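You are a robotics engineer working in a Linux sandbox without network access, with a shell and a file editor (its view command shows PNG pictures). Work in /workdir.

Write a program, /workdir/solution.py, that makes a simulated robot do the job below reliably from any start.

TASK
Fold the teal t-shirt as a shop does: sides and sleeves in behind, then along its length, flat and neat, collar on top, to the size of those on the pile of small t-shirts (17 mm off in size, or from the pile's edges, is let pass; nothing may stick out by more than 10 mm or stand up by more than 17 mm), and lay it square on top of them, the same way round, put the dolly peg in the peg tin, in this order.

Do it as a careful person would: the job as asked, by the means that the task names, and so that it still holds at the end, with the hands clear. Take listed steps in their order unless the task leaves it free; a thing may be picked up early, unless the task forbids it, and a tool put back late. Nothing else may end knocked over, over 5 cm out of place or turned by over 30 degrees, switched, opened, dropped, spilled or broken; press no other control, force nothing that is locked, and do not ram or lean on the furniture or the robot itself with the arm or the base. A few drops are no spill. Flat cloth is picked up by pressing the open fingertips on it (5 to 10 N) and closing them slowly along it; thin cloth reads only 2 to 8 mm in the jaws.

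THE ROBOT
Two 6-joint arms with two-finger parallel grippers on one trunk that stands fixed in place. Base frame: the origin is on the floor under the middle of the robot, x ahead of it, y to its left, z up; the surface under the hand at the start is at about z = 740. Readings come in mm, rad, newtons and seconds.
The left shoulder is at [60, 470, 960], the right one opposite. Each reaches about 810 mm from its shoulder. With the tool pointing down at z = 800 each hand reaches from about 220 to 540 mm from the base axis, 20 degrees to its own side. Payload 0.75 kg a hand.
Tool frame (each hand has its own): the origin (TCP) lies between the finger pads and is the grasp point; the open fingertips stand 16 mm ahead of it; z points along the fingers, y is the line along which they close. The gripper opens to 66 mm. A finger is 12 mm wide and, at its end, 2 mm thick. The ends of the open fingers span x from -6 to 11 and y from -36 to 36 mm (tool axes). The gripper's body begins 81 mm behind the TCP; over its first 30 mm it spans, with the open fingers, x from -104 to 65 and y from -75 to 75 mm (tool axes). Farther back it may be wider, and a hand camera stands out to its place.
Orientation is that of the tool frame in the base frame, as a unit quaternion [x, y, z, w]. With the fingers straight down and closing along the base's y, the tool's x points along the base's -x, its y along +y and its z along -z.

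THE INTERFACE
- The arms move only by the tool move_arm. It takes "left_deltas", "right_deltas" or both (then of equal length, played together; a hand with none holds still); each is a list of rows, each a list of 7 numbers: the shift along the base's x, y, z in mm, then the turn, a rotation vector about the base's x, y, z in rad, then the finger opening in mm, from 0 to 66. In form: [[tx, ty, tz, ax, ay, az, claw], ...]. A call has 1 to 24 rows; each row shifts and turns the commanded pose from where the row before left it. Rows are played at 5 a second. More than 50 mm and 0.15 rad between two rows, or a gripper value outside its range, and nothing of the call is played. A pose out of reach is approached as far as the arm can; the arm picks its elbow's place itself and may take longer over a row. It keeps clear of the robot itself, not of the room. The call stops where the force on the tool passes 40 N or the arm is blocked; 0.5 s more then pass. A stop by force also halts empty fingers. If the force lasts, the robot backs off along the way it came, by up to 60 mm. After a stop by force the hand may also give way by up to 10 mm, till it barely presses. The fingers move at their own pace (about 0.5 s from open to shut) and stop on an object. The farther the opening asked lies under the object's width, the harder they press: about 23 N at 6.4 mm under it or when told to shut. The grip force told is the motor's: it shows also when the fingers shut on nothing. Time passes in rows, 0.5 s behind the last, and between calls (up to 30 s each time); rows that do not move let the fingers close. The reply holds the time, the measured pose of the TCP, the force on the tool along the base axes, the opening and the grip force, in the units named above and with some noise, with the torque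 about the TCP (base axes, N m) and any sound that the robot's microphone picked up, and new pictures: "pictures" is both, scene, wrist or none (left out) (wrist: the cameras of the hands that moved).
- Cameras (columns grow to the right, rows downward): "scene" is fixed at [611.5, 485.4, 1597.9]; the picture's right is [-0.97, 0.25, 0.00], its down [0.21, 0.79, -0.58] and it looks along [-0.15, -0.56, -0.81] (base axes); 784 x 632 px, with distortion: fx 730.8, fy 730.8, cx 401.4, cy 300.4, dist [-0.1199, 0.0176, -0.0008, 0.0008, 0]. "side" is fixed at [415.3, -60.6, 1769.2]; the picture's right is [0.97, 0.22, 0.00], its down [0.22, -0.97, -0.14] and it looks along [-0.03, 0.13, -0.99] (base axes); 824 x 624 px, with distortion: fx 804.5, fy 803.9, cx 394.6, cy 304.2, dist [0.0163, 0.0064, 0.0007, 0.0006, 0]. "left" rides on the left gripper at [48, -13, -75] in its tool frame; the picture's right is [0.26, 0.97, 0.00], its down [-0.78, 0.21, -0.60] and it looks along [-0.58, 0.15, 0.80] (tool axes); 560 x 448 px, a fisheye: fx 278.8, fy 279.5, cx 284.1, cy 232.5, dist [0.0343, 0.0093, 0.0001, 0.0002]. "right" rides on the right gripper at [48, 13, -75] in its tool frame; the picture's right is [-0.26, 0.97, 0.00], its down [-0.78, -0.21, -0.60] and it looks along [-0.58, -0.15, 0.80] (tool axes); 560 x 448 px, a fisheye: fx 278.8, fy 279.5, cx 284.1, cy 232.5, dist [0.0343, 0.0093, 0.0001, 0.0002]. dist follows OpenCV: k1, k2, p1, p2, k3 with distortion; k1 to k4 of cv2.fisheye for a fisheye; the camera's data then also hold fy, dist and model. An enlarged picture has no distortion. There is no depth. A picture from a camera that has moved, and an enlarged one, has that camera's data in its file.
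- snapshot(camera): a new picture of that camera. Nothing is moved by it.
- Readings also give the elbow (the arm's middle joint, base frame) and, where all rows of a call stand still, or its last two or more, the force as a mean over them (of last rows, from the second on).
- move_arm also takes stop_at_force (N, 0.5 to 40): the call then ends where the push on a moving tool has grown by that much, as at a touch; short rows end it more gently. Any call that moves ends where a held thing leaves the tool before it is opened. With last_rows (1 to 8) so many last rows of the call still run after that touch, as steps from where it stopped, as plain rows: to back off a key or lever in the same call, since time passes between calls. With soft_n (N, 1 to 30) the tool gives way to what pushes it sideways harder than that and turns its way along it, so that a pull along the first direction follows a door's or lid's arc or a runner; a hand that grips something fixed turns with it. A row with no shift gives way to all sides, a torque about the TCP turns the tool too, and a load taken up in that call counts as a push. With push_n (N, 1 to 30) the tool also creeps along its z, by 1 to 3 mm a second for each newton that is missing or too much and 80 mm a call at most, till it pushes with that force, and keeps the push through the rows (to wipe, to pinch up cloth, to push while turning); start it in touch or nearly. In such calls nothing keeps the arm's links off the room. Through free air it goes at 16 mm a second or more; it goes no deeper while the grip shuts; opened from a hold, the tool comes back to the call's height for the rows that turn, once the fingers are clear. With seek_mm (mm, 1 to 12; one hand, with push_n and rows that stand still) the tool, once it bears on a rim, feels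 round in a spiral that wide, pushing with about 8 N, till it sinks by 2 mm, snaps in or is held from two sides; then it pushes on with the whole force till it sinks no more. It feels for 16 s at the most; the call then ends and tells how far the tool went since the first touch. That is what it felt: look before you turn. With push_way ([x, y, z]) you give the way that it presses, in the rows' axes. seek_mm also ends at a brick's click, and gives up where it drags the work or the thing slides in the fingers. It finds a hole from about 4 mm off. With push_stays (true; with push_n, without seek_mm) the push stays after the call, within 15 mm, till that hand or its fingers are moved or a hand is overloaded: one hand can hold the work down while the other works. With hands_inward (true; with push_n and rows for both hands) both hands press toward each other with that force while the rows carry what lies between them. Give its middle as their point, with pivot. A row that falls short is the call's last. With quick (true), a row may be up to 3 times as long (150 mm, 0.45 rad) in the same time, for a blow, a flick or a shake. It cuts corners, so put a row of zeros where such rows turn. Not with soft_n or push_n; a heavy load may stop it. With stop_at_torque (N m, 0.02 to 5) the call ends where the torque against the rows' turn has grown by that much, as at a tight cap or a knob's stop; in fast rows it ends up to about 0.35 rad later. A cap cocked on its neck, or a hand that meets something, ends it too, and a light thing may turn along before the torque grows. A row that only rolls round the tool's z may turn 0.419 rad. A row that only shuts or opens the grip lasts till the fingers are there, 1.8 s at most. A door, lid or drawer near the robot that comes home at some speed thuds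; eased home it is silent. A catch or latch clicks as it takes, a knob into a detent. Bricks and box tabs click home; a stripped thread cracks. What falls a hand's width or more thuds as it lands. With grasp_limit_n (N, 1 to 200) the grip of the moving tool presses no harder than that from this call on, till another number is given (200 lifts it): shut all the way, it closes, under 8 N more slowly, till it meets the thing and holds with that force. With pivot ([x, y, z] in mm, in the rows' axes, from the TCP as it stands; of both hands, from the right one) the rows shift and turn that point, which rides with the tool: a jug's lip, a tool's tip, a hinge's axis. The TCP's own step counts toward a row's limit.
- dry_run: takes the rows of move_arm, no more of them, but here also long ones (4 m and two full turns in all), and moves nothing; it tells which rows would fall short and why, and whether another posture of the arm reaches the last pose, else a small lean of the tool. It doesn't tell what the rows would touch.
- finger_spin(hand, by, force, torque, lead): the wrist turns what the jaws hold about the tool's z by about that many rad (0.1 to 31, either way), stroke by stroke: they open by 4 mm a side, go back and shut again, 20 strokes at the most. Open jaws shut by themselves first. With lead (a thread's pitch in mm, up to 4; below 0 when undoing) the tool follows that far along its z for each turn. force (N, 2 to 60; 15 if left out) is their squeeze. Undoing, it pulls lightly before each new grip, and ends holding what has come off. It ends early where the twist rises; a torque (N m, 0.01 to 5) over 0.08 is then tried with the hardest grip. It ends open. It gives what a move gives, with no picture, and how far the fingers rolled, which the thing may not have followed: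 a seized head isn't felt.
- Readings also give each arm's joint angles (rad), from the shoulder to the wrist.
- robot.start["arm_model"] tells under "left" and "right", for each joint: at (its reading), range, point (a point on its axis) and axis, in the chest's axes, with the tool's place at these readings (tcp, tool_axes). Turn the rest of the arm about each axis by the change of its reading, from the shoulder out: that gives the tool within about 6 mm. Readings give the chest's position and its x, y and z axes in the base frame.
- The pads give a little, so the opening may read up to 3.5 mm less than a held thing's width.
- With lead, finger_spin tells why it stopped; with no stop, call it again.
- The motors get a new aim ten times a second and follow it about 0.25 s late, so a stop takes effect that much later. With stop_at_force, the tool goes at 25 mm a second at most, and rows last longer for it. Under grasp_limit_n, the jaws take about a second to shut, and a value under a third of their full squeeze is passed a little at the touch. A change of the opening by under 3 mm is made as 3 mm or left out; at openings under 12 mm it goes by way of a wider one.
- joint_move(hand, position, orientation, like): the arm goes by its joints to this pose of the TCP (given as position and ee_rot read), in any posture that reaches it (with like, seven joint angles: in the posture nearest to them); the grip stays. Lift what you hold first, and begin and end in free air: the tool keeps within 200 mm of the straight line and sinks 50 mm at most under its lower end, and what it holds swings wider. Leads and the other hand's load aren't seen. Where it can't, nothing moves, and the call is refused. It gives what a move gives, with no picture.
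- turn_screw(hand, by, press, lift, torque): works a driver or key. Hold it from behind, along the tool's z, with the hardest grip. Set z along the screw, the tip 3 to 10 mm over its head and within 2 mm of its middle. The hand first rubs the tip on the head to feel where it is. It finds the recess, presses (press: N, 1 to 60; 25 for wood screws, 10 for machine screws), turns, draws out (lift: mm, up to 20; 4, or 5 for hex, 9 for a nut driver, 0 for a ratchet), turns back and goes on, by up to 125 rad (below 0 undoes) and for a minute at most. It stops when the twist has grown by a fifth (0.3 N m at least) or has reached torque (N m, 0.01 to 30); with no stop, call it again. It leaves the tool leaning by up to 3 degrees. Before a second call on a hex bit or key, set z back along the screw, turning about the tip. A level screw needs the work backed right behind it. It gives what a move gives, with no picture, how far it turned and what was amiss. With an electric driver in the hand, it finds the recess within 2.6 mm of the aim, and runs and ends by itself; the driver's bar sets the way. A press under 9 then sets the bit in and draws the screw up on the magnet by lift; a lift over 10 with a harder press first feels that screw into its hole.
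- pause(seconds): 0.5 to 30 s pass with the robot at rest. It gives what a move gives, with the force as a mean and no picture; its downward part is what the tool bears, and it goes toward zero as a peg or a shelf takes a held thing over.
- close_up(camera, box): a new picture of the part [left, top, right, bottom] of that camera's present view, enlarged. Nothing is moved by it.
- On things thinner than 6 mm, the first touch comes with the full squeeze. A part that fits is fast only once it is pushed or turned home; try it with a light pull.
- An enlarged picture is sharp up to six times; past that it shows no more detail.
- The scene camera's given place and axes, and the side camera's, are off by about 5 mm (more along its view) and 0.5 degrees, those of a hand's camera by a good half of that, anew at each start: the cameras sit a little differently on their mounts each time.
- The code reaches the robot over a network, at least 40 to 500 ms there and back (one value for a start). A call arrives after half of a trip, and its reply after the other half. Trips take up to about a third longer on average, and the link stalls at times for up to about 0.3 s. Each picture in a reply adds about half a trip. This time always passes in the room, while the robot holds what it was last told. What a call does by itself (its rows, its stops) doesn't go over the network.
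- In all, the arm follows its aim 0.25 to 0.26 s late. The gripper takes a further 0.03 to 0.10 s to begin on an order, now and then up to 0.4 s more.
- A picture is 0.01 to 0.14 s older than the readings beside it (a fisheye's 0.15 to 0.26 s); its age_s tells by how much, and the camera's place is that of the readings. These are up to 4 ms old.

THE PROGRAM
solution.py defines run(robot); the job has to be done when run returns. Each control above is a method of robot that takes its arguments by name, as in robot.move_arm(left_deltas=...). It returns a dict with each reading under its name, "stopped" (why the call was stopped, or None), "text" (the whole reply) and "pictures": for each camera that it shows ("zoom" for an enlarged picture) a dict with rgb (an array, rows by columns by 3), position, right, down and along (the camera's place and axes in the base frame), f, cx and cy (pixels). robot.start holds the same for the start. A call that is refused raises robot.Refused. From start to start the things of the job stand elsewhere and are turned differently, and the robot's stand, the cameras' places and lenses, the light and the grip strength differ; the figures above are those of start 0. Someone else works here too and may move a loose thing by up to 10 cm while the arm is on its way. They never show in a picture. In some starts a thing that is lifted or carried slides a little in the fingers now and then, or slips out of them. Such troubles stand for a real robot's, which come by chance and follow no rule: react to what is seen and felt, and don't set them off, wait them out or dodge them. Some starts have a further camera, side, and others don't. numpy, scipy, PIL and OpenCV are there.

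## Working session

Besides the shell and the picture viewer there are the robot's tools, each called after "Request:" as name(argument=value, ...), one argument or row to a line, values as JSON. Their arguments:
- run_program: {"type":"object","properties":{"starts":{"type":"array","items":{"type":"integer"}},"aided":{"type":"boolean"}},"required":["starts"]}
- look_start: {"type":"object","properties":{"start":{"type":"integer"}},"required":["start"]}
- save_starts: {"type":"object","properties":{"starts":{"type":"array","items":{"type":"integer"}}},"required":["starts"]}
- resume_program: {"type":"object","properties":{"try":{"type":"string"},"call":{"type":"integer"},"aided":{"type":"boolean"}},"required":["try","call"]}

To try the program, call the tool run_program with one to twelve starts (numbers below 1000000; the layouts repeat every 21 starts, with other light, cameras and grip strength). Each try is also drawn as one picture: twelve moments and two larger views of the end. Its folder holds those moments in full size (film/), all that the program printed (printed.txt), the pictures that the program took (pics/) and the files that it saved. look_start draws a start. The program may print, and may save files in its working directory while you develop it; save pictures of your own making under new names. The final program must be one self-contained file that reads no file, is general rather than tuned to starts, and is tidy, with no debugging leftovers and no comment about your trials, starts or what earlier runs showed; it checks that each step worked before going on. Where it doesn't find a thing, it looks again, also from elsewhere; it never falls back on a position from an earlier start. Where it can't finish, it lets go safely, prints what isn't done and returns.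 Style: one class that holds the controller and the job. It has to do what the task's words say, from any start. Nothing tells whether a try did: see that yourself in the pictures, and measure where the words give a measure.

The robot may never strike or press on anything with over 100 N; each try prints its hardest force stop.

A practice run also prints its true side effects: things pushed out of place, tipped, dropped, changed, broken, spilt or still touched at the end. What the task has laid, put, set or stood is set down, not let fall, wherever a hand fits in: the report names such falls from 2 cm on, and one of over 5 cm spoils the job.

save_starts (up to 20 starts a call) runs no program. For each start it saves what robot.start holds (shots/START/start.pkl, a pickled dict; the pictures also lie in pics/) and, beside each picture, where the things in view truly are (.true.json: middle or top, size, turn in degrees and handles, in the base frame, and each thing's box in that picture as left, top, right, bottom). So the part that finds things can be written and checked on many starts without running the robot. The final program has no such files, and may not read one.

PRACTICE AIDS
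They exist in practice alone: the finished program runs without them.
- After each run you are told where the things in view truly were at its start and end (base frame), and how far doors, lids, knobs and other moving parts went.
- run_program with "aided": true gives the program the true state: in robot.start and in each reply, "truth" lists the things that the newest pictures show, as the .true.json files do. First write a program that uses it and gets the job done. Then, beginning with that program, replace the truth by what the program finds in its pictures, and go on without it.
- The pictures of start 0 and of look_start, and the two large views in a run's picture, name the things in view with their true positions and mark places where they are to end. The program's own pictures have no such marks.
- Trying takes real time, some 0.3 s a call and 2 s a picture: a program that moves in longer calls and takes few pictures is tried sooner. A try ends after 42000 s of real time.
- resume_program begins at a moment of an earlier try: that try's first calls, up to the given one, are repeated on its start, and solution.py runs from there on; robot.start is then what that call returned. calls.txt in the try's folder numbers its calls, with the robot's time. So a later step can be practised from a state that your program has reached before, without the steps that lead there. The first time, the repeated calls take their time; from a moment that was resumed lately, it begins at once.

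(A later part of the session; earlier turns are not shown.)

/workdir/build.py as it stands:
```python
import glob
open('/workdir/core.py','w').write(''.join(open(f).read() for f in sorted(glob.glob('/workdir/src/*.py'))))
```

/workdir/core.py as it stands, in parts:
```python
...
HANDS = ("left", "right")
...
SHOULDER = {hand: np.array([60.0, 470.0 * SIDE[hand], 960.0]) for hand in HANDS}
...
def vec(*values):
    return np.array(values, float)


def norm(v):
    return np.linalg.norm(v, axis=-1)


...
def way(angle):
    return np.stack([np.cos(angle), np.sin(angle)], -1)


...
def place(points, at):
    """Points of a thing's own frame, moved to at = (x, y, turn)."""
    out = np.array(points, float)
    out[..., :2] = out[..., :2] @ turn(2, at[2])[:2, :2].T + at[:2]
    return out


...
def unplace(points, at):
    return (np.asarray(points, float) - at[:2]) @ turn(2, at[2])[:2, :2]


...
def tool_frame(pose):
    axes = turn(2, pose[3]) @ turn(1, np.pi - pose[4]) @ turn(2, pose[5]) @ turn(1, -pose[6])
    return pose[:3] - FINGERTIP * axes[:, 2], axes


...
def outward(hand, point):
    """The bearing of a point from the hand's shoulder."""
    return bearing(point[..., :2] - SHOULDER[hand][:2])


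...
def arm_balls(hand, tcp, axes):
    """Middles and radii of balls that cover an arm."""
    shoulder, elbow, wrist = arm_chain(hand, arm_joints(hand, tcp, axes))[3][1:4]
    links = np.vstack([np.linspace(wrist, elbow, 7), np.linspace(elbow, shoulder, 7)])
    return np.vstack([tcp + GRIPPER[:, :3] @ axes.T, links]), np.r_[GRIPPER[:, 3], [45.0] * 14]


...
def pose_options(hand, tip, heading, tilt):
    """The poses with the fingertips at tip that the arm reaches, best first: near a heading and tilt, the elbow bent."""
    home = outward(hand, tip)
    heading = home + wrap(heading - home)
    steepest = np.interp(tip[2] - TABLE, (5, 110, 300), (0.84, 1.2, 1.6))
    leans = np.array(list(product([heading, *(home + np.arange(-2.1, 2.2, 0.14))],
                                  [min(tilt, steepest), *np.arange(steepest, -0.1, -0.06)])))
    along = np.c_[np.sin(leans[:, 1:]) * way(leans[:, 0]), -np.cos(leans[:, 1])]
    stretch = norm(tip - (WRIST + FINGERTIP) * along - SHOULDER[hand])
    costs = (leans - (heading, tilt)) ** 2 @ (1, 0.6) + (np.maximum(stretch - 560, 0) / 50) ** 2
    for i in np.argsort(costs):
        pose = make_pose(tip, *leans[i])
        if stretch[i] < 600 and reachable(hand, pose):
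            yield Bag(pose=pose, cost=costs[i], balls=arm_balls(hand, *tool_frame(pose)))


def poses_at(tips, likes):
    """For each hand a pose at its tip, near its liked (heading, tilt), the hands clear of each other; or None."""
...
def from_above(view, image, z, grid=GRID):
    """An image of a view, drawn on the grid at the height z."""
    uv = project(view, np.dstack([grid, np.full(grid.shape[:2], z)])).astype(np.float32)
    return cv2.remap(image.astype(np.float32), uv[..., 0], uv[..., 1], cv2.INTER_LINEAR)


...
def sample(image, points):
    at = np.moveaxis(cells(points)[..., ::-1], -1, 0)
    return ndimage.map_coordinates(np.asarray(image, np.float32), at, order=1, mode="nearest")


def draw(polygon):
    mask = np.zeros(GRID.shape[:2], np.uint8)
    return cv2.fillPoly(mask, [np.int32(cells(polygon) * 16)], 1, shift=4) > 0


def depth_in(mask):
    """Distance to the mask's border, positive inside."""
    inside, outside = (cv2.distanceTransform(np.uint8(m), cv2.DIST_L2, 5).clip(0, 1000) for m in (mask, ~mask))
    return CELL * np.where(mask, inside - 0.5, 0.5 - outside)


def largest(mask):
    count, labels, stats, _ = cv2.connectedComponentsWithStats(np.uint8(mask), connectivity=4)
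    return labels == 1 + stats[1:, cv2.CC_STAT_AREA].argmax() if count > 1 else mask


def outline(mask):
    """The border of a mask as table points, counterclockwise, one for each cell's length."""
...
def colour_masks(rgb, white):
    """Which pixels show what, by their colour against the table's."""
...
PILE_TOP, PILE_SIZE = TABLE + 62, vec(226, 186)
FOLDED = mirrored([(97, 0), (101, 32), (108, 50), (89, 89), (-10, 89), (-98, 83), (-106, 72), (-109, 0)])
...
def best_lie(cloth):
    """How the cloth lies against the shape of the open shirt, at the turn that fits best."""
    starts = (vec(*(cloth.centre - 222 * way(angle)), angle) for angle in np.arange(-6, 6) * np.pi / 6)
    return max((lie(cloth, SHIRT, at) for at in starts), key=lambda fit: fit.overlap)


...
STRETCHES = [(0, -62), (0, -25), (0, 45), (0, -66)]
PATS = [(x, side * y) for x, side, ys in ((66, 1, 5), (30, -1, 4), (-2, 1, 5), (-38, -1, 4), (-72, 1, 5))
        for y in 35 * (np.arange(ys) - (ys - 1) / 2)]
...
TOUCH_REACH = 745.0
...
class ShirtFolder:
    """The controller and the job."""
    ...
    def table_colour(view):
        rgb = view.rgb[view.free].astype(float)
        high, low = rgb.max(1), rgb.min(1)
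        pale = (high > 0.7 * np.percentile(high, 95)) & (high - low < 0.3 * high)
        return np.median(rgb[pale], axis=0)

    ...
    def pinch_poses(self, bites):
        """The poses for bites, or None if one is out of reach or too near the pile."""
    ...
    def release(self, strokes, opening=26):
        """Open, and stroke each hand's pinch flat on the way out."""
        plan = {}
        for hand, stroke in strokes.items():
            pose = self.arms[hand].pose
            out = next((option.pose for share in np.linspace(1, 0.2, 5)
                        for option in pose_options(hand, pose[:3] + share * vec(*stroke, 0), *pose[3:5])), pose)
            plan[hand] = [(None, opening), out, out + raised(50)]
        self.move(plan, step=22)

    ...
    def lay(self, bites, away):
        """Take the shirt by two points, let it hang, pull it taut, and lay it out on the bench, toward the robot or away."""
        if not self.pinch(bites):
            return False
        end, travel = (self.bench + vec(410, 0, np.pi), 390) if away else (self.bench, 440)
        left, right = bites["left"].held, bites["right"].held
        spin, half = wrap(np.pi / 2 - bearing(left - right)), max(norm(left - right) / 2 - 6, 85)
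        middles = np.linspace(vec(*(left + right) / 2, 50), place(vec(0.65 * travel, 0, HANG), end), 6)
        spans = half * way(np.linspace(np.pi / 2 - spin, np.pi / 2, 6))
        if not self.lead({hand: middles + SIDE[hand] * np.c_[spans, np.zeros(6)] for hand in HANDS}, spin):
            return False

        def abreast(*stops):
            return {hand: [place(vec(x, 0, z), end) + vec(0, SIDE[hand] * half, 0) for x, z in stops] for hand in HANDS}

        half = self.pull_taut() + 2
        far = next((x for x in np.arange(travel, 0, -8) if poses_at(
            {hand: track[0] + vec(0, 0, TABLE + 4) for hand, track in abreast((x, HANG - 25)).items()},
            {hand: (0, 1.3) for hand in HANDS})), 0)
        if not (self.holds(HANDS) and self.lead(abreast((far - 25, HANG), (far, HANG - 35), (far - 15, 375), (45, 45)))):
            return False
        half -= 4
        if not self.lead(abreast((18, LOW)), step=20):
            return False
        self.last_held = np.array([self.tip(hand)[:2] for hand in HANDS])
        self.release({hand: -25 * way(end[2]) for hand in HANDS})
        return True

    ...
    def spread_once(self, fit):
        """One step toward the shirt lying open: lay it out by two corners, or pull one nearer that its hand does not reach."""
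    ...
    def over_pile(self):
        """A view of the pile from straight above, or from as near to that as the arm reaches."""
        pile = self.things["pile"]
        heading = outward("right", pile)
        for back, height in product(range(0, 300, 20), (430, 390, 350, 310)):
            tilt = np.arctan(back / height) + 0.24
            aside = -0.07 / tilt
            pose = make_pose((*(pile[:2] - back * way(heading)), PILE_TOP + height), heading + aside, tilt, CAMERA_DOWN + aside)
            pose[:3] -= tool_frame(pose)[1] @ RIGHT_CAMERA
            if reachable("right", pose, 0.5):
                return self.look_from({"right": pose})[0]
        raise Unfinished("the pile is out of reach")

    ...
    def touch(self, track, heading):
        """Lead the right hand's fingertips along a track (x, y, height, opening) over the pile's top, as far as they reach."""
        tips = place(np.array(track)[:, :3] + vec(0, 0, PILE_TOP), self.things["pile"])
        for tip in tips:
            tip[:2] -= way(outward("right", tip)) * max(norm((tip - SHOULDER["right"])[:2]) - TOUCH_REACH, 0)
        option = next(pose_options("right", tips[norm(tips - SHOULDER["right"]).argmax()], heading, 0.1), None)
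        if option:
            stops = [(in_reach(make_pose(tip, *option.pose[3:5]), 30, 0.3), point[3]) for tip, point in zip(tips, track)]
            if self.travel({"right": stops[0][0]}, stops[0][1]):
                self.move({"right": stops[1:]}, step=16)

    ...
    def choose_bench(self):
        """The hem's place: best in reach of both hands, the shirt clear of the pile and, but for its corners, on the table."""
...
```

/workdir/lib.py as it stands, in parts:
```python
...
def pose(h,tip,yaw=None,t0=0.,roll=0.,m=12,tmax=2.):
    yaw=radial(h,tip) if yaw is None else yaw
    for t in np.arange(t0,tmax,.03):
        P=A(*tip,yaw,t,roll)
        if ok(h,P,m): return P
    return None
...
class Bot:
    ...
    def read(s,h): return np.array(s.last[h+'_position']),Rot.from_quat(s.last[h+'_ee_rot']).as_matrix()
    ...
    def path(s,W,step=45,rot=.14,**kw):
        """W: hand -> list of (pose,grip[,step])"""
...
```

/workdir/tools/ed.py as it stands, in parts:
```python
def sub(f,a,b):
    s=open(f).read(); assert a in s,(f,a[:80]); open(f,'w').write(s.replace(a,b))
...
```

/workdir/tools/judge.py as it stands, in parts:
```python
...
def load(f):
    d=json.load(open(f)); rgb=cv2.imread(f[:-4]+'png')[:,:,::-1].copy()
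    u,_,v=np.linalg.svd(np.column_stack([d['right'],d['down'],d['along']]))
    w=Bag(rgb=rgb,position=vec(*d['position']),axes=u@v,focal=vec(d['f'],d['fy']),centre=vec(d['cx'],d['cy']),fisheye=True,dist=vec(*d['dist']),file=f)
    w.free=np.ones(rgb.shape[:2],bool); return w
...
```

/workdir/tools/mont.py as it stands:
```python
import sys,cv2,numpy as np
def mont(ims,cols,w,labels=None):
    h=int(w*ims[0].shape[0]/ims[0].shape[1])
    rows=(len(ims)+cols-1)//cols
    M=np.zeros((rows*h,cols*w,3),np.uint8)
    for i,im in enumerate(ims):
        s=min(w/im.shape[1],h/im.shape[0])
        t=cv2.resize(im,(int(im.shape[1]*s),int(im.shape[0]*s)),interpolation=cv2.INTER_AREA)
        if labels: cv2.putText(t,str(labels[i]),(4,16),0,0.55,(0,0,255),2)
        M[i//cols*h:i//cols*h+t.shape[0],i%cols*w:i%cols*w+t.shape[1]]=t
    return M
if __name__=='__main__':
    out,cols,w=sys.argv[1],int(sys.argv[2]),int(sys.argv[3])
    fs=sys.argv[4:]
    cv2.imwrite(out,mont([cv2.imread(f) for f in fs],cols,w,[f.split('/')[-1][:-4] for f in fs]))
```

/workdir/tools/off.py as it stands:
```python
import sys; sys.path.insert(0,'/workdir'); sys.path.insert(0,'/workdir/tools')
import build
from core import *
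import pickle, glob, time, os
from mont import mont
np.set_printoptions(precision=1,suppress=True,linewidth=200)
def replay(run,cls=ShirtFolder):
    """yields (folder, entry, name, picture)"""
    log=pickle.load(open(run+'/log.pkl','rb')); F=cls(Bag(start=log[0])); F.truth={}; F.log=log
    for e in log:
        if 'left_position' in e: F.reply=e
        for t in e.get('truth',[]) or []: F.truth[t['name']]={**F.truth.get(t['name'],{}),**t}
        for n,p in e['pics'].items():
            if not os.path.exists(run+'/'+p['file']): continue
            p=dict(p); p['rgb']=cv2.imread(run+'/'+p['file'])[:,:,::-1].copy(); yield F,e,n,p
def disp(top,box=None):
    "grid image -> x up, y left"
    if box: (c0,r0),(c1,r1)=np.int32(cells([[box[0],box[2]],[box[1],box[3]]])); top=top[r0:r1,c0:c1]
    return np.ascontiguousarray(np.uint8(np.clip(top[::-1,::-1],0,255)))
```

```bash
cd /workdir; export PYTHONPATH=$PYTHONPATH:/workdir:/workdir/tools; cat > tools/creep.py <<'E'
from off import *
import json
r=sys.argv[2]; lo,hi=int(sys.argv[3]),int(sys.argv[4]); ims=[]
for f in sorted(glob.glob(r+'/pics/*.png'),key=lambda f:int(os.path.basename(f).split('_')[0])):
    n=int(os.path.basename(f).split('_')[0])
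    if lo<=n<=hi and re.search(sys.argv[5],os.path.basename(f)):
        im=cv2.imread(f); im=cv2.resize(im,(560,448)); cv2.putText(im,os.path.basename(f),(4,22),0,.8,(0,0,255),2); ims.append(im)
cv2.imwrite(sys.argv[1],mont(ims,6,330))
E
rm -f a.png; python tools/creep.py a.png runs/060_start622 226 400 'right|scene'
```

```text
(no output)
```

View /workdir/a.png

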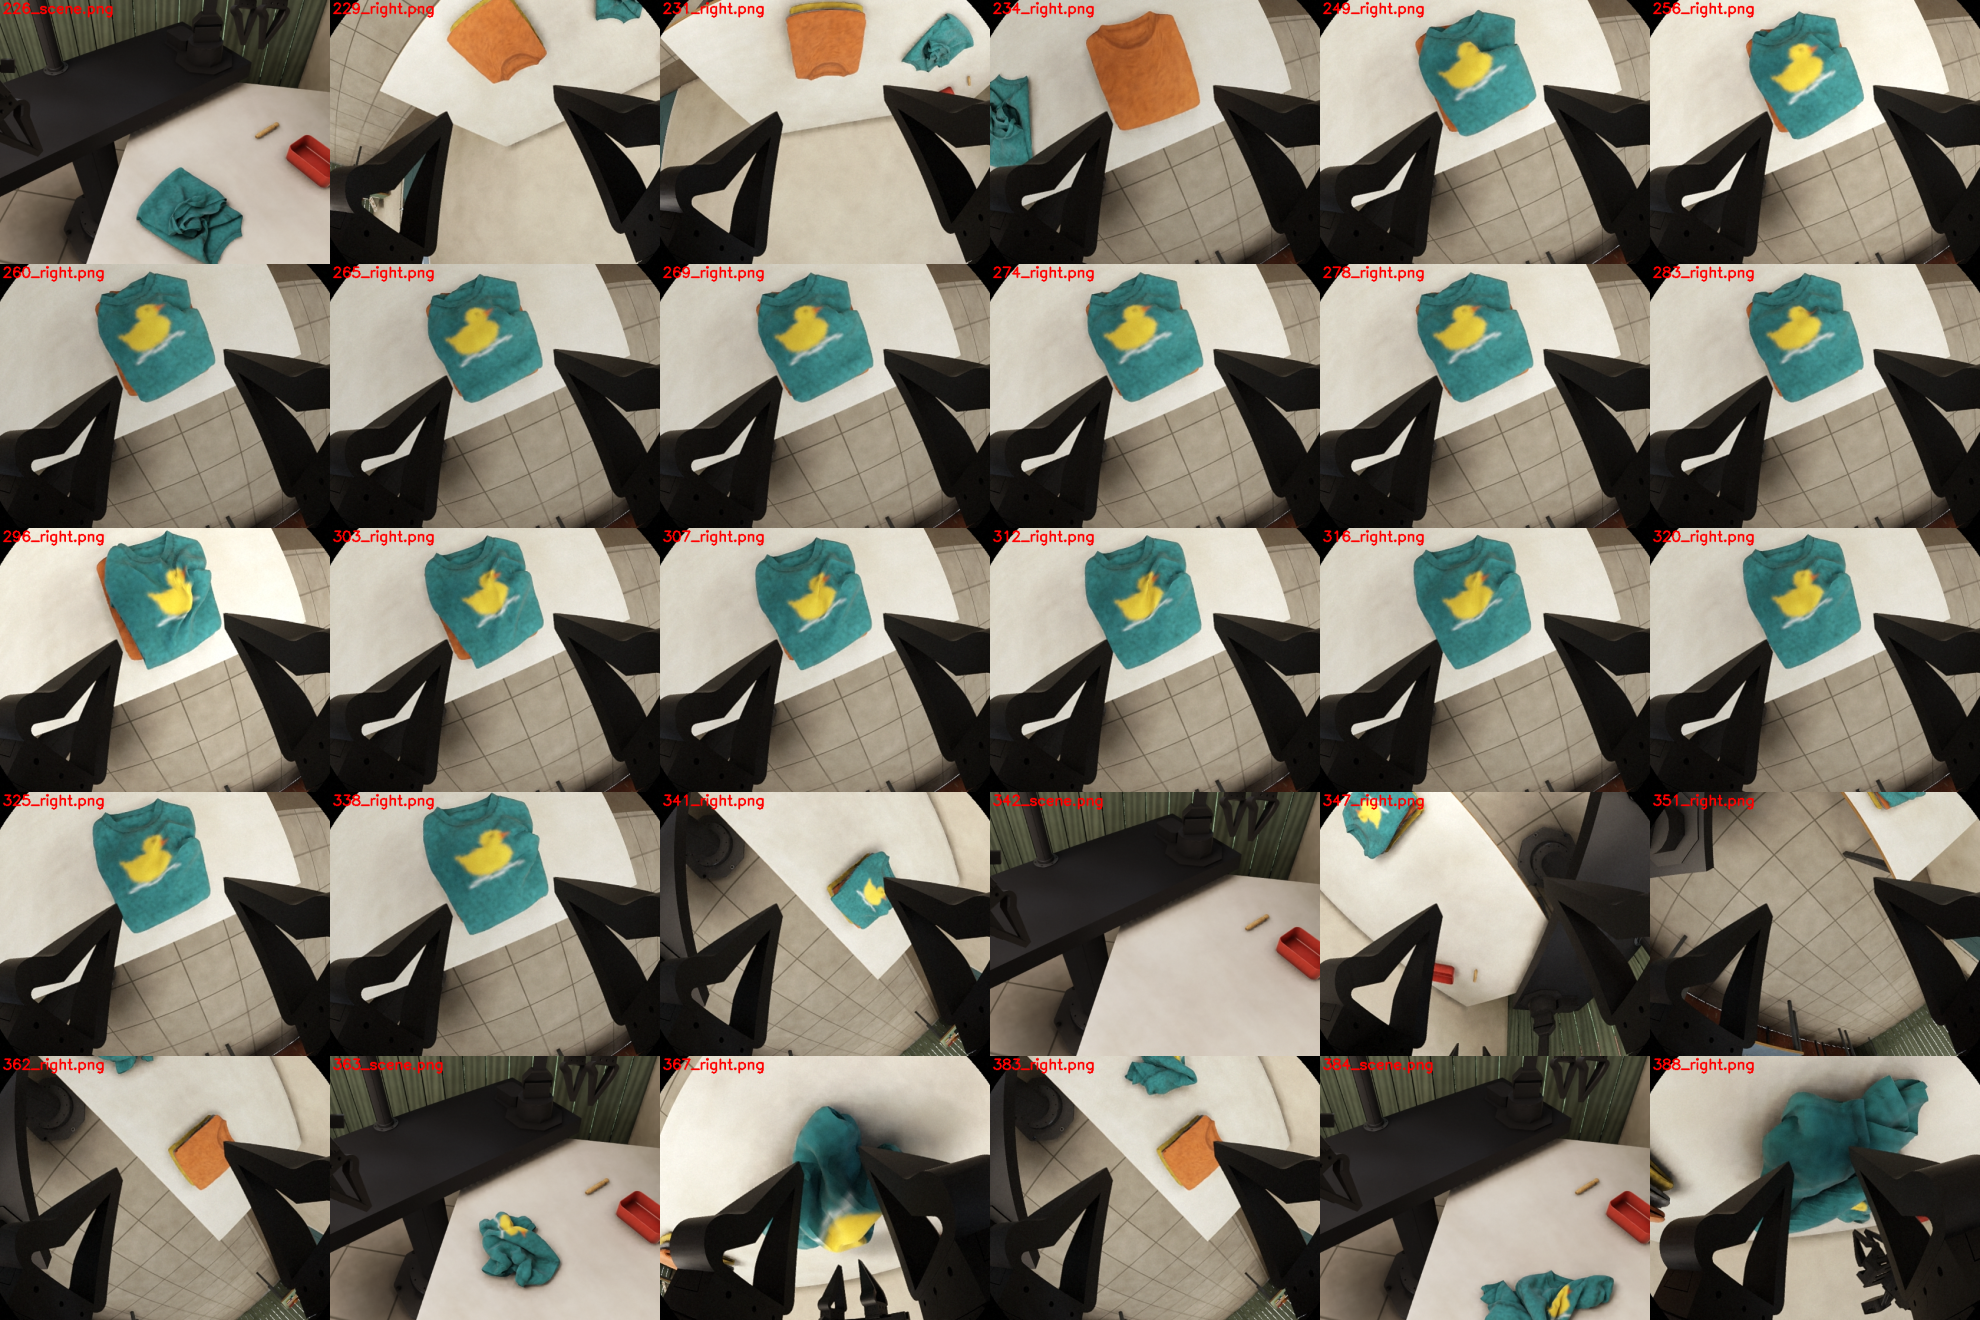

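```bash
cd /workdir; export PYTHONPATH=$PYTHONPATH:/workdir:/workdir/tools; cat > tools/creep2.py <<'E'
from off import *
import json
exec(open('/workdir/tools/judge.py').read().split('ims=[]')[0].split('import json,glob,os')[1])
ims=[]
for r in sys.argv[2:]:
    fs=sorted(glob.glob(r+'/pics/*_right.json'),key=lambda f:int(os.path.basename(f).split('_')[0]))
    white=ShirtFolder.table_colour(load(fs[1]))
    out=[]
    for f in fs:
        d=json.load(open(f))
        if d['position'][2]>1200 and abs(d['position'][1]+190)<25:
            v=load(f); v.masks=colour_masks(v.rgb,white); m=largest(from_above(v,v.masks.pile,793)>.5)
            if m.sum()*4>20000:
                L=unplace(outline(ndimage.binary_fill_holes(m)),vec(725,-253,.7)); out.append(f"{os.path.basename(f).split('_')[0]}:{np.percentile(L[:,0],8):.0f},{np.percentile(L[:,1],8):.0f},{np.percentile(L[:,1],92):.0f}")
            else: out.append(os.path.basename(f).split('_')[0]+':-')
    print(r,' '.join(out))
F=ShirtFolder.__new__(ShirtFolder)
pile=vec(725,-253,.7)
for name,track,heading in (('pat',[(*p,z,36) for p in PATS for z in (47,1,47)],pile[2]-np.pi/2),('stretch',[(*p,z,40) for p in STRETCHES for z in (58,6)],pile[2]-np.pi/2),('stroke',[(50,-40,3,24),(70,-55,3,24)],outward('right',pile))):
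    tips=place(np.array(track)[:,:3]+vec(0,0,PILE_TOP),pile)
    for tip in tips: tip[:2]-=way(outward('right',tip))*max(norm((tip-SHOULDER['right'])[:2])-TOUCH_REACH,0)
    o=next(pose_options('right',tips[norm(tips-SHOULDER['right']).argmax()],heading,.1)); tcp,ax=tool_frame(o.pose)
    print(name,o.pose[:3],o.pose[3:5].round(2).tolist(),'camera over pile',(tcp+ax@vec(48,13,-75))[2]-PILE_TOP,'corner',(tcp+ax@vec(65,13,-81))[2]-PILE_TOP, unplace((tcp+ax@vec(65,13,-81))[:2],pile))
E
python tools/creep2.py a.png runs/060_start622 runs/060_start580 runs/060_start559
```

```text
runs/060_start622 010:-92,-110,73 077:-91,-109,73 090:-91,-109,73 136:-91,-109,73 161:-91,-110,73 180:-91,-109,73 193:-91,-110,73 210:-91,-109,73 225:-91,-109,73 341:- 362:-85,-110,71 383:-85,-111,72 406:-71,-129,53 423:-73,-127,53 446:-68,-143,40 465:-69,-140,39 487:-69,-140,40 505:-69,-140,39 517:-69,-141,39 535:-69,-141,40 547:-69,-140,40 629:- 649:-69,-140,39 671:-68,-141,39 691:-68,-141,39 705:-68,-141,39 724:-68,-140,39 748:-68,-140,39 771:-68,-139,40 794:-68,-141,39 811:-68,-141,39 823:-68,-141,39 841:-69,-141,38 853:-68,-140,39
runs/060_start580 011:-95,-115,68 079:-94,-114,68 102:-94,-113,68 132:-94,-113,68 157:-94,-113,68 177:-94,-113,68 195:-94,-113,69 213:-94,-113,68 233:-94,-114,67 256:-94,-113,68 372:- 393:-93,-112,69 444:-92,-118,63 456:-92,-119,63 486:-92,-120,62 508:-88,-130,46 530:-89,-135,46 550:-89,-134,45 568:-89,-134,45 585:-88,-134,45 603:-89,-135,45 625:-89,-134,45 728:- 748:-87,-136,44 796:-88,-144,35 820:-89,-146,34 845:-88,-146,34 863:-89,-146,35 884:-89,-147,34 906:-89,-146,35 928:-89,-146,34 945:-89,-146,35 965:-89,-147,35 983:-89,-145,35 1000:-89,-146,35
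runs/060_start559 010:-98,-103,72 078:-96,-103,71 091:-96,-103,72 112:-96,-104,71 138:-97,-103,71 159:-96,-103,72 186:-96,-104,72 209:-97,-104,72 229:-96,-103,72 241:-96,-104,71 259:-97,-103,72 274:-97,-104,72 373:- 394:-92,-98,76 414:-92,-98,76 426:-92,-98,76 447:-91,-101,73 458:-92,-100,72 483:-91,-100,73 504:-91,-100,72 524:-90,-108,65 546:-90,-108,65 565:-91,-108,65 587:-90,-109,65 606:-90,-108,64 618:-90,-109,65 636:-90,-109,64 649:-91,-107,65 751:- 771:-87,-108,64 790:-87,-109,63 811:-87,-110,64 822:-88,-110,64 844:-88,-110,64 863:-88,-109,64 881:-88,-109,64 893:-88,-110,64 909:-88,-109,64 921:-87,-109,64
pat [ 779.1 -275.3  803. ] [-0.02, 0.98] camera over pile 11.942099269107985 corner 1.1823032767913446 [-52.6  34.5]
stretch [ 767.5 -303.5  808. ] [-0.19, 0.94] camera over pile 21.314991558684937 corner 11.184800341432378 [-63.4  32.8]
stroke [ 773.6 -256.   805. ] [0.29, 0.87] camera over pile 25.421961859271505 corner 16.364047199350466 [-66.   24.4]
```

```bash
cd /workdir; grep -n "pose_options\|poses_at" src/*.py exp.py dev.py tools/*.py | cut -c1-170; grep -n "PILE_SIZE\b.*=\|PILE_TOP.*=" src/*.py | head; cat tools/ed.py; cat tools/dry.py; ls runs | sed 's/_.*//' | uniq -c | tail -14; ls runs/057*/ | head -20
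```

```text
src/a_geometry.py:213:def pose_options(hand, tip, heading, tilt):
src/a_geometry.py:229:def poses_at(tips, likes):
src/a_geometry.py:232:        options = [list(islice(pose_options(hand, tips[hand], *likes[hand]), count)) for hand in tips]
src/e_cloth.py:38:        poses = poses_at(tips, likes)
src/e_cloth.py:107:                poses = poses_at(dict(zip(hands, tips)), likes)
src/e_cloth.py:129:                        for option in pose_options(hand, pose[:3] + share * vec(*stroke, 0), *pose[3:5])), pose)
src/e_cloth.py:181:        far = next((x for x in np.arange(travel, 0, -8) if poses_at(
src/f_fold.py:198:        option = next(pose_options("right", tips[norm(tips - SHOULDER["right"]).argmax()], heading, 0.1), None)
exp.py:112:    ps=[next(pose_options(hand,place(vec(x,y,z+h),frame),frame[2],tilt)).pose for x,y,h in path]
tools/creep2.py:22:    o=next(pose_options('right',tips[norm(tips-SHOULDER['right']).argmax()],heading,.1)); tcp,ax=tool_frame(o.pose)
src/b_vision.py:108:PILE_TOP, PILE_SIZE = TABLE + 62, vec(226, 186)
src/b_vision.py:114:    "pile": Bag(skin=np.array([[*p, z] for p in FOLDED for z in (PILE_TOP - 11, PILE_TOP - 4)]), z=PILE_TOP - 8)}
def sub(f,a,b):
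    s=open(f).read(); assert a in s,(f,a[:80]); open(f,'w').write(s.replace(a,b))
def between(f,a,b,new):
    s=open(f).read(); i=s.index(a); j=s.index(b,i) if b else len(s); open(f,'w').write(s[:i]+new+s[j:])
G='/workdir/src/a_geometry.py'; V='/workdir/src/b_vision.py'; S='/workdir/src/b_wshirt.py'; C='/workdir/src/c_control.py'; D='/workdir/src/d_things.py'; E='/workdir/src/e_cloth.py'; F='/workdir/src/f_fold.py'
from fake import *
import solution
L=pickle.load(open('layouts.pkl','rb')); st=pickle.load(open('shots/0/start.pkl','rb'))
def cloth_of(poly):
    m=draw(poly); return Bag(mask=m,area=m.sum()*4,centre=GRID[m].mean(0),outline=outline(m),depth=depth_in(m),duck=np.zeros((0,2)),hidden=0,views=[])
ks=[int(a) for a in sys.argv[1:]] or list(L)
os.makedirs('/tmp/fk',exist_ok=True); os.chdir('/tmp/fk'); open('out.txt','w')
class Y(solution.X):
    dry=1
    def survey(s): s.room=s.L.room; s.things=dict(s.L.things); s.cloth=s.w=s.L.cloth; s.w.depth=depth_in(s.w.mask)
    def locate(s,n,h=None): s.look_at(h or s.nearer_hand(s.things[n]),vec(*s.things[n][:2],TABLE),230); return s.things[n]
    def view(s,n,p=None): return None
    def edge_shift(s,v,b): return vec(0,0)
    def look_at_shirt(s,*a): s.look_from({h:s.own(h,ACROSS) for h in HANDS}); s.cloth=s.w; return s.w
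    def look_at_pile(s): return s.locate('pile','right')
    def look_on_pile(s):
        s.over_pile(); s.j=getattr(s,'j',0)+1
        return Bag(corners=-QUARTERS*15*(np.arange(4)==s.j-1)[:,None],neat=True)
    def gap(s,h): return 12 if s.name=='peg' and s.arms[h].grip==0 else super().gap(h)
    name=None
    def carry(s,n,g,r=0):
        s.name=n; ok=super().carry(n,g,r); s.name=None; s.inn=r>0; return ok
    inn=False
    def peg_in_tin(s): return s.inn
    def pull_taut(s): return max(150,norm(s.tip('left')-s.tip('right'))/2+5)
    def rec(s,n,ok,w=None):
        s.line.append(f"{n}{'' if ok else ' FAIL'}@{s.robot.r.t:.0f}")
        if w is not None: s.w=cloth_of(w)
        return ok
    def drag(s,h,b,g): return s.rec('drag',super().drag(h,b,g),s.w.outline+(g-b.point)*.9)
    def lay(s,*a):
        s.k+=1; ok=super().lay(*a)
        return s.rec('lay',ok,place(SHIRT*vec(1,.97),s.bench+(vec(70,10,.35) if s.k==1 else vec(4,5,.02))))
    def fold_side(s,at,h,*a): return s.rec('side',super().fold_side(at,h,*a),place(HALF_DONE if h=='left' else STRIP,at))
    def fold_hem(s,f): return s.rec('hem',super().fold_hem(f),place(FOLDED*1.03+vec(320,0),f.at))
    def slide(s,at,g): return s.rec('slide',super().slide(at,g),place(FOLDED*1.03,g))
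    def stack(s,*a): 
        p=s.way_onto(vec(*place(vec(12,0),a[1]),a[1][2])); ok=super().stack(*a)
        return s.rec(f"stack slant {p.slant:.1f} {np.array(p.sweep+p.back)[:,4]} {s.arms['right'].pose[4]:.2f}",ok,place(FOLDED,a[1]))
for k in ks:
    def job(F):
        F.L=L[k]; F.line=[]; F.k=0; t=time.time(); dev.say('LAYOUT',k)
        try: solution.job(F)
        finally: print(k,f'{time.time()-t:.0f}s',' '.join(F.line),'end',round(F.robot.r.t),flush=True)
    dev.launch(Fake(st),Y,job)
     12 047
     10 048
      1 049
      1 050
      1 051
      1 052
      1 053
      1 054
     12 055
      5 056
      6 057
      4 058
     12 059
     12 060
runs/057_start13/:
calls.txt
film
film.png
log.pkl
out.txt
p000_left.jpg
p000_right.jpg
p000_scene.jpg
p000_side.jpg
p002_scene.jpg
p003_side.jpg
p005_left.jpg
p006_right.jpg
p008_left.jpg
p009_right.jpg
p012_left.jpg
p013_right.jpg
p016_left.jpg
p018_left.jpg
```

```bash
cd /workdir; sed -n 120,263p src/d_things.py
```

```text
        taken = self.cloth.mask.copy() if self.cloth else np.zeros(GRID.shape[:2], bool)
        for name, at in self.things.items():
            if name != without:
                taken |= draw(cv2.convexHull(np.float32(place(THINGS[name].skin, at)[:, :2]))[:, 0])
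        return -depth_in(taken)

    def free_places(self, name, room, toward, pull):
        """Places (x, y, turn) where the thing stands on the table, best first: with most room, and near a point."""
        spots = GRID[::10, ::10].reshape(-1, 2)
        spots = spots[np.min([norm(spots - SHOULDER[hand][:2]) for hand in HANDS], axis=0) < 800]
        room, skin = np.minimum(room, self.keep_out(name) - 35), THINGS[name].skin[:16, :2]
        places, scores = [], []
        for angle in np.arange(12) * np.pi / 12:
            points = spots[:, None] + place(skin, vec(0, 0, angle))
            stands = sample(self.room, points).min(1) > 10
            places.append(np.c_[spots, np.full(len(spots), angle)][stands])
            scores.append((np.minimum(sample(room, points).min(1), 60) - pull * norm(spots - toward))[stands])
        best = np.vstack(places)[np.argsort(-np.concatenate(scores))[:1500]]
        return [at + vec(0, 0, half) for at in best for half in (0, np.pi)]

    def carrying(self, name, start, goals, hands=HANDS):
        """How one hand can take the thing at start and set it down level at the first goal that allows it."""
        grasps = []
        for hand, (x, y, z, along, roll, penalty) in product(hands, GRASPS[name]):
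            for heading, skew, tilt in product(along + vec(0, np.pi), (0, -0.25, 0.25), np.arange(-4, 9) / 10):
                grasp = Bag(hand=hand, tip=vec(x, y, TABLE + z), heading=heading, tilt=tilt, roll=roll)
                grasp.take = holding(grasp, start, skew)
                if grasp.take is not None:
                    turned = abs(grasp.take[3] - outward(hand, grasp.take))
                    grasp.cost = max(penalty, AWKWARD * (tilt < 0)) + abs(tilt) + 3 * abs(skew) + 0.3 * turned
                    grasps.append(grasp)
        grasps.sort(key=lambda grasp: grasp.cost)
        grasps = [grasp for grasp in grasps if grasp.cost < AWKWARD] or grasps[:3]
        for goal in goals:
            for grasp in grasps:
                grasp.put, grasp.goal = holding(grasp, goal), goal
                if grasp.put is not None:
                    return grasp
        return None

    def carry(self, name, grasp, rise=0.0):
        """Take the thing and set it down rise above the table. Returns whether it was held all the way."""
        hand, (low, high) = grasp.hand, GRIPPED[name]
        take, put = (pose + raised(self.arms[hand].floor - TABLE - 2) for pose in (grasp.take, grasp.put))
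        self.travel({hand: take + raised(45)}, 36)
        if not (self.move({hand: [take, (None, 0)]}, step=15) and low < self.gap(hand) < high):
            self.let_go(hand, take[2])
            return False
        self.homes.setdefault(name, self.things[name])
        held = unplace(place(THINGS[name].skin, self.things[name])[:, :2], take[[0, 1, 3]])
        swept = np.vstack([place(held, pose[[0, 1, 3]]) for pose in np.linspace(take, put, 25)[1:]])
        lift = raised(14 if sample(self.keep_out(name), swept).min() > 5 else 70 if rise else 110)
        if not (self.move({hand: [take + lift, put + lift]}, step=35) and self.gap(hand) > low):
            self.things[name] = vec(*self.tip(hand)[:2], self.things[name][2] + self.arms[hand].pose[3] - take[3])
            self.let_go(hand, take[2] + rise)
            return False
        self.things[name] = grasp.goal
        self.let_go(hand, put[2] + rise)
        return True

    def let_go(self, hand, z):
        """Lower what the hand may still hold to the height z, open, and rise."""
        pose = self.arms[hand].pose.copy()
        if self.gap(hand) > 0.7:
            pose[2] = z
            self.move({hand: [pose]}, step=12)
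        self.move({hand: [(None, min(self.gap(hand) + 13, 40)), pose + raised(65)]}, step=25)

    def bring(self, name, goals, rise=0.0):
        """One try at bringing the thing to a goal; if need be, first away from the trunk, or to where both hands reach."""
        at = self.locate(name)
        grasp = self.carrying(name, at, [at + vec(45, 0, 0)])
        if grasp and grasp.cost >= AWKWARD:
            goals, rise = [grasp.goal], 0.0
        grasp = self.carrying(name, at, goals)
        if grasp is None:
            relays = self.free_places(name, self.room, vec(370, 0), 0.25)[:300]
            grasp, rise = self.carrying(name, at, (relay for relay in relays if self.carrying(name, relay, goals[:20]))), 0.0
        if grasp is None:
            raise Unfinished(f"the {name} is out of reach")
        if grasp.hand != self.nearer_hand(at):
            grasp = self.carrying(name, self.locate(name, grasp.hand), [grasp.goal], [grasp.hand])
        return grasp is not None and self.carry(name, grasp, rise)

    def well_in_reach(self, name, at):
        """Whether the thing could be taken up again from this place, even if it were pushed a little farther."""
        hand = self.nearer_hand(at)
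        pushed = at + vec(*(25 * way(outward(hand, at))), 0)
        grasp = self.carrying(name, pushed, [pushed], [hand])
        return grasp is not None and grasp.cost < AWKWARD

    def clear_away(self, name, cells):
        """Set the thing aside if it lies on these cells."""
        away = -depth_in(cells)
        goals = self.free_places(name, np.minimum(away, 2 * self.room), vec(560, 400), 0.06)
        goals = list(islice((at for at in goals if self.well_in_reach(name, at)), 200)) or goals
        enough = min(0, sample(away, place(THINGS[name].skin, goals[-1])).min()) - 12
        for _ in range(7):
            if sample(away, place(THINGS[name].skin, self.things[name])).min() > enough:
                return
            self.bring(name, goals)
            self.locate(name)
        raise Unfinished(f"the {name} could not be set aside")

    def work_area(self):
        """The cells on which the shirt is folded, and over which it travels to the bench and to the pile."""
        ends = np.vstack([self.cloth.outline, place(FOLDED * 1.3, self.things["pile"]), place(STRIP, self.bench)])
        return draw(place(WORK_AREA, self.bench)) | draw(cv2.convexHull(np.float32(ends))[:, 0])

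    def put_tin_back(self):
        """Bring the tin back to where it stood, with the peg out of its way; a little nearer if that is at the arm's end."""
        if "tin" not in self.homes:
            return
        home = self.homes["tin"]
        toward = SHOULDER[self.nearer_hand(home)][:2] - home[:2]
        home = home + vec(*(unit(toward) * np.clip(norm(toward) - 675, 0, 20)), 0)
        with suppress(Unfinished):
            self.locate("peg")
            self.clear_away("peg", draw(place(rounded_box(220, 170, 40, (0,)), home)))
        for _ in range(7):
            at = self.locate("tin")
            if norm(at[:2] - home[:2]) < 20 and abs(wrap(at[2] - home[2])) < 0.3:
                return
            self.bring("tin", [home + vec(0, 0, skew) for skew in (0, -0.2, 0.2)])
        raise Unfinished("the tin could not be put back")

    def peg_in_tin(self):
        """Whether the peg is seen on the tin's floor, with no end over the rim."""
        hand = self.nearer_hand(self.things["tin"])
        floor = draw(place(rounded_box(144, 94, 15, (0,)), self.locate("tin", hand)))
        view = self.view(hand)
        peg = from_above(view, view.masks.peg & view.free, TABLE + 10) > 0.5
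        area = ndimage.binary_propagation(peg & floor, mask=peg) * CELL ** 2
        return area[floor].sum() > 450 and area[~floor].sum() < 120

    def put_peg_in_tin(self):
        for _ in range(7):
            if self.peg_in_tin():
                return
            tin = self.things["tin"]
            self.bring("peg", [vec(*place(vec(0, aside), tin), tin[2] + skew + half) for aside, skew in BERTHS
                               for half in (0, np.pi)], 5)
        raise Unfinished("the peg is not in the tin")
```

```bash
cd /workdir; export PYTHONPATH=$PYTHONPATH:/workdir:/workdir/tools; python - <<'E'
import glob,re
for f in sorted(glob.glob('runs/04[1-9]*/out.txt')+glob.glob('runs/05*/out.txt')):
    L=open(f).read().split('\n'); last=None; o=[]
    for i,l in enumerate(L):
        if 'FIT' in l: last=l
        if 'PILE' in l and last: o.append(re.search(r' (0\.\d\d\d) ',last)[1]+' '+last.split('size')[1])
        if 'TIDY' in l: o.append(l.split('TIDY')[1])
    print(f[5:-8],*o)
E
```

```text
041_start105
042_start126 0.802  [236.9 241.9]  False
042_start127 0.885  [251.5 182.4]  True
042_start130 0.936  [223.9 188.3]  True
042_start131 0.859  [233.7 199.7]  False 0.823  [233.2 226.5]  True
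042_start133 0.893  [218.8 204.8]  True
042_start134 0.936  [228.7 188.9]  True
042_start137 0.908  [227.7 196. ]  True
042_start138 0.890  [236.7 197.4]  True
042_start139 0.901  [237.4 184.3]  False
042_start140 0.912  [235.  183.6]  True
042_start141 0.896  [237.5 188.5]  True
042_start143 0.930  [226.1 188. ]  True
043_start134
044_start134  True
045_start144 0.803  [231.6 228.9]  False 0.899  [225.1 203.6]  True
045_start145 0.941  [220.7 186.6]  True
045_start146 0.892  [232.1 194. ]  True
045_start147 0.945  [231.4 180.3]  True
045_start148 0.839  [224.5 221.7]  True
045_start149 0.888  [227.7 200.9]  True
045_start150 0.910  [229.9 191.9]  True
045_start153 0.949  [227.7 186.7]  True
045_start156 0.909  [226.9 204.7]  True
045_start157 0.855  [239.8 202.8]  False 0.872  [232.6 201.5]  True
045_start160 0.893  [222.9 193. ] 0.925  [237.2 187.9]  False
045_start163 0.944  [229.7 184.5]  True
047_start176 0.915  [227.7 190.6]  True
047_start177 0.908  [235.7 191.8]  True
047_start180 0.923  [230.3 194.1]  True
047_start181 0.891  [239.1 195.3]  False 0.867  [223.7 212.7]  False
047_start182 0.894  [233.1 199.3]  True
047_start185 0.931  [223.8 191.6]  True
047_start186 0.910  [225.8 202.3]  True
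047_start190 0.917  [230.  193.9]  True
047_start191 0.943  [226.8 185.3]  True
047_start193 0.920  [231.5 192.1]  True
047_start202 0.917  [232.  173.6]  False 0.923  [239.4 182.4]  False
047_start223 0.920  [234.7 188. ]  False 0.890  [238.1 192.6]  False
048_start192 0.895  [218.6 204.3]  True
048_start197 0.879  [219.9 208. ]  True
048_start206 0.881  [237.  196.8]  True
048_start227 0.940  [231.  187.9]  True
048_start244 0.874  [233.1 212. ]  False
048_start265 0.877  [239.9 207.8]  False
048_start286 0.908  [229.5 199.5]  True
048_start307 0.883  [244.7 186. ]  False
048_start328 0.824  [246.  217.5]  False
048_start349 0.879  [228.7 196.4]  False
049_start286
050_start286
051_start286
052_start286
053_start286
054_start286  True
055_start187 0.924  [232.8 188. ]  True
055_start188 0.845  [240.8 214. ]  True
055_start195 0.922  [230. 192.]  False
055_start198 0.945  [228.3 184.2]  True
055_start216 0.846  [227.7 218.1]  True
055_start370 0.886  [237.3 192.8]  True
055_start391 0.819  [245.1 200.4]  False
055_start412 0.881  [241.  197.3]  True
055_start433 0.892  [236.5 190.4]  False
055_start454 0.844  [239.3 216.6]  True
055_start475 0.815  [243.4 219.7]  True
055_start496
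056_start15
056_start16
056_start496
056_start5
056_start7
057_start13
057_start15
057_start16
057_start19
057_start5
057_start9
058_start11
058_start15
058_start18
058_start19
```

```bash
cd /workdir; export PYTHONPATH=$PYTHONPATH:/workdir:/workdir/tools; python - <<'E'
from ed import *
sub(G,'''def pose_options(hand, tip, heading, tilt):
    """The poses with the fingertips at tip that the arm reaches, best first: near a heading and tilt, the elbow bent."""
''','''def off_pile(balls, pile):
    """Whether the balls of an arm, but for that of its fingertips, keep off the pile."""
    middles, radii = balls
    beside = norm(np.maximum(abs(unplace(middles[:, :2], pile)) - PILE_SIZE / 2, 0))
    return (np.hypot(beside, np.maximum(middles[:, 2] - PILE_TOP, 0)) > radii)[1:].all()


def pose_options(hand, tip, heading, tilt, pile):
    """The poses with the fingertips at tip that the arm reaches, best first: near a heading and tilt, the elbow bent."""
''')
sub(G,'''            yield Bag(pose=pose, cost=costs[i], balls=arm_balls(hand, *tool_frame(pose)))
''','''            balls = arm_balls(hand, *tool_frame(pose))
            if off_pile(balls, pile):
                yield Bag(pose=pose, cost=costs[i], balls=balls)
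''')
sub(G,'def poses_at(tips, likes):','def poses_at(tips, likes, pile):')
sub(G,'pose_options(hand, tips[hand], *likes[hand]), count)','pose_options(hand, tips[hand], *likes[hand], pile), count)')
sub(E,'poses = poses_at(tips, likes)','poses = poses_at(tips, likes, self.things["pile"])')
sub(E,'poses = poses_at(dict(zip(hands, tips)), likes)','poses = poses_at(dict(zip(hands, tips)), likes, self.things["pile"])')
sub(E,'''            out = next((option.pose for share in np.linspace(1, 0.2, 5)
                        for option in pose_options(hand, pose[:3] + share * vec(*stroke, 0), *pose[3:5])), pose)
''','''            ends = pose[:3] + np.linspace(1, 0.2, 5)[:, None] * vec(*stroke, 0)
            out = next((option.pose for end in ends for option in pose_options(hand, end, *pose[3:5], self.things["pile"])), pose)
''')
sub(E,'''{hand: (0, 1.3) for hand in HANDS})), 0)''','''{hand: (0, 1.3) for hand in HANDS}, self.things["pile"])), 0)''')
sub(F,'''        tips = place(np.array(track)[:, :3] + vec(0, 0, PILE_TOP), self.things["pile"])
''','''        pile = self.things["pile"]
        tips = place(np.array(track)[:, :3] + vec(0, 0, PILE_TOP), pile)
''')
sub(F,'''.argmax()], heading, 0.1), None)''','''.argmax()], heading, 0.1, pile), None)''')
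E
sed -n 104,116p src/b_vision.py; cat > tools/pilecheck.py <<'E'
from off import *
L=pickle.load(open('layouts.pkl','rb')); st=pickle.load(open('shots/0/start.pkl','rb'))
import core
real=core.off_pile
for k in range(21):
    F=ShirtFolder(Bag(start=st)); F.room=L[k].room; F.things=dict(L[k].things); F.cloth=c=L[k].cloth; c.depth=depth_in(c.mask); F.choose_bench()
    pile=F.things['pile']; fit=best_lie(c); res=[]
    for fn in (lambda *a:True, real):
        core.off_pile=fn
        F.lay=lambda b,a:('lay',[x.point.round().tolist() for x in b.values()],[p[3:5].round(2).tolist() for p in F.pinch_poses(b).values()])
        F.drag=lambda h,b,g:('drag',h,b.point.round().tolist(),[p[3:5].round(2).tolist() for p in (F.pinch_poses({h:b}) or {}).values()])
        res.append(F.spread_once(fit))
    gap=sample(-depth_in(draw(place(FOLDED,pile))),c.outline).min()
    o=[]
    for name,track,heading in (('pat',[(*p,z,36) for p in PATS for z in (47,1,47)],pile[2]-np.pi/2),('stretch',[(*p,z,40) for p in STRETCHES for z in (58,6)],pile[2]-np.pi/2)):
        tips=place(np.array(track)[:,:3]+vec(0,0,PILE_TOP),pile)
        for tip in tips: tip[:2]-=way(outward('right',tip))*max(norm((tip-SHOULDER['right'])[:2])-TOUCH_REACH,0)
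        for fn in (lambda *a:True, real):
            core.off_pile=fn
            p=next(pose_options('right',tips[norm(tips-SHOULDER['right']).argmax()],heading,.1,pile),None); o.append(p and p.pose[3:5].round(2).tolist())
    print(k,'gap',round(gap),'same' if res[0]==res[1] else res,o)
E
python tools/pilecheck.py
```

```text
    return np.array([[*p, TABLE + z] for z in heights for p in ring])


# The solid things: points on their skin (long side along x), and the height of their middle.
PILE_TOP, PILE_SIZE = TABLE + 62, vec(226, 186)
FOLDED = mirrored([(97, 0), (101, 32), (108, 50), (89, 89), (-10, 89), (-98, 83), (-106, 72), (-109, 0)])
NECKLINE = vec(100, 0) - vec(57, 55) * way(np.linspace(-1.1, 1.1, 15))
THINGS = {
    "tin": Bag(skin=np.vstack([rounded_box(149, 99, 19, (6, 49)), rounded_box(140, 90, 15, (1,))]), z=TABLE + 25),
    "peg": Bag(skin=np.vstack([rounded_box(107, 15, 6, (7,)), rounded_box(100, 8, 3, (1, 14))]), z=TABLE + 7),
    "pile": Bag(skin=np.array([[*p, z] for p in FOLDED for z in (PILE_TOP - 11, PILE_TOP - 4)]), z=PILE_TOP - 8)}
SPOKES = np.array([way(a) for a in np.arange(6) * np.pi / 6])

0 gap 162 same [[-1.04, 0.1], [-1.04, 0.1], [-1.04, 0.1], [-1.04, 0.1]]
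1 gap 135 same [[-1.65, 0.1], [-1.65, 0.1], [-1.65, 0.1], [-1.65, 0.1]]
2 gap 202 same [[-2.01, 0.1], [-2.01, 0.1], [-2.01, 0.1], [-2.01, 0.1]]
3 gap 113 same [[-1.03, 0.38], [-1.03, 0.38], [-1.03, 0.1], [-1.03, 0.1]]
4 gap 197 same [[-1.14, 0.1], [-1.14, 0.1], [-1.14, 0.1], [-1.14, 0.1]]
5 gap 297 same [[-1.19, 0.2], [-1.19, 0.2], [-1.19, 0.1], [-1.19, 0.1]]
6 gap 163 same [[-1.91, 0.02], [-1.91, 0.02], [-1.91, 0.1], [-1.91, 0.1]]
7 gap 312 same [[-1.15, 0.1], [-1.15, 0.1], [-1.15, 0.1], [-1.15, 0.1]]
8 gap 377 same [[-1.46, 0.44], [-1.46, 0.44], [-1.55, 0.1], [-1.55, 0.1]]
9 gap 183 same [[-2.04, 0.02], [-2.04, 0.02], [-2.04, 0.1], [-2.04, 0.1]]
10 gap 205 same [[-1.21, 0.1], [-1.21, 0.1], [-1.21, 0.1], [-1.21, 0.1]]
11 gap 271 same [[-1.71, 0.1], [-1.71, 0.1], [-1.71, 0.1], [-1.71, 0.1]]
12 gap 340 same [[-1.18, 0.1], [-1.18, 0.1], [-1.18, 0.1], [-1.18, 0.1]]
13 gap 175 same [[0.03, 0.98], [0.17, 0.86], [-0.19, 0.94], [-0.19, 0.88]]
14 gap 188 same [[-1.43, 0.1], [-1.43, 0.1], [-1.43, 0.1], [-1.43, 0.1]]
15 gap 200 same [[-1.3, 0.1], [-1.3, 0.1], [-1.3, 0.1], [-1.3, 0.1]]
16 gap 269 same [[-1.15, 0.1], [-1.15, 0.1], [-1.15, 0.1], [-1.15, 0.1]]
17 gap 184 same [[-0.97, 0.62], [-0.97, 0.62], [-1.21, 0.34], [-1.21, 0.34]]
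18 gap 229 same [[-1.18, 0.1], [-1.18, 0.1], [-1.18, 0.1], [-1.18, 0.1]]
19 gap 129 same [[-1.47, 0.1], [-1.47, 0.1], [-1.47, 0.1], [-1.47, 0.1]]
20 gap 255 same [[-1.47, 0.1], [-1.47, 0.1], [-1.47, 0.1], [-1.47, 0.1]]
```

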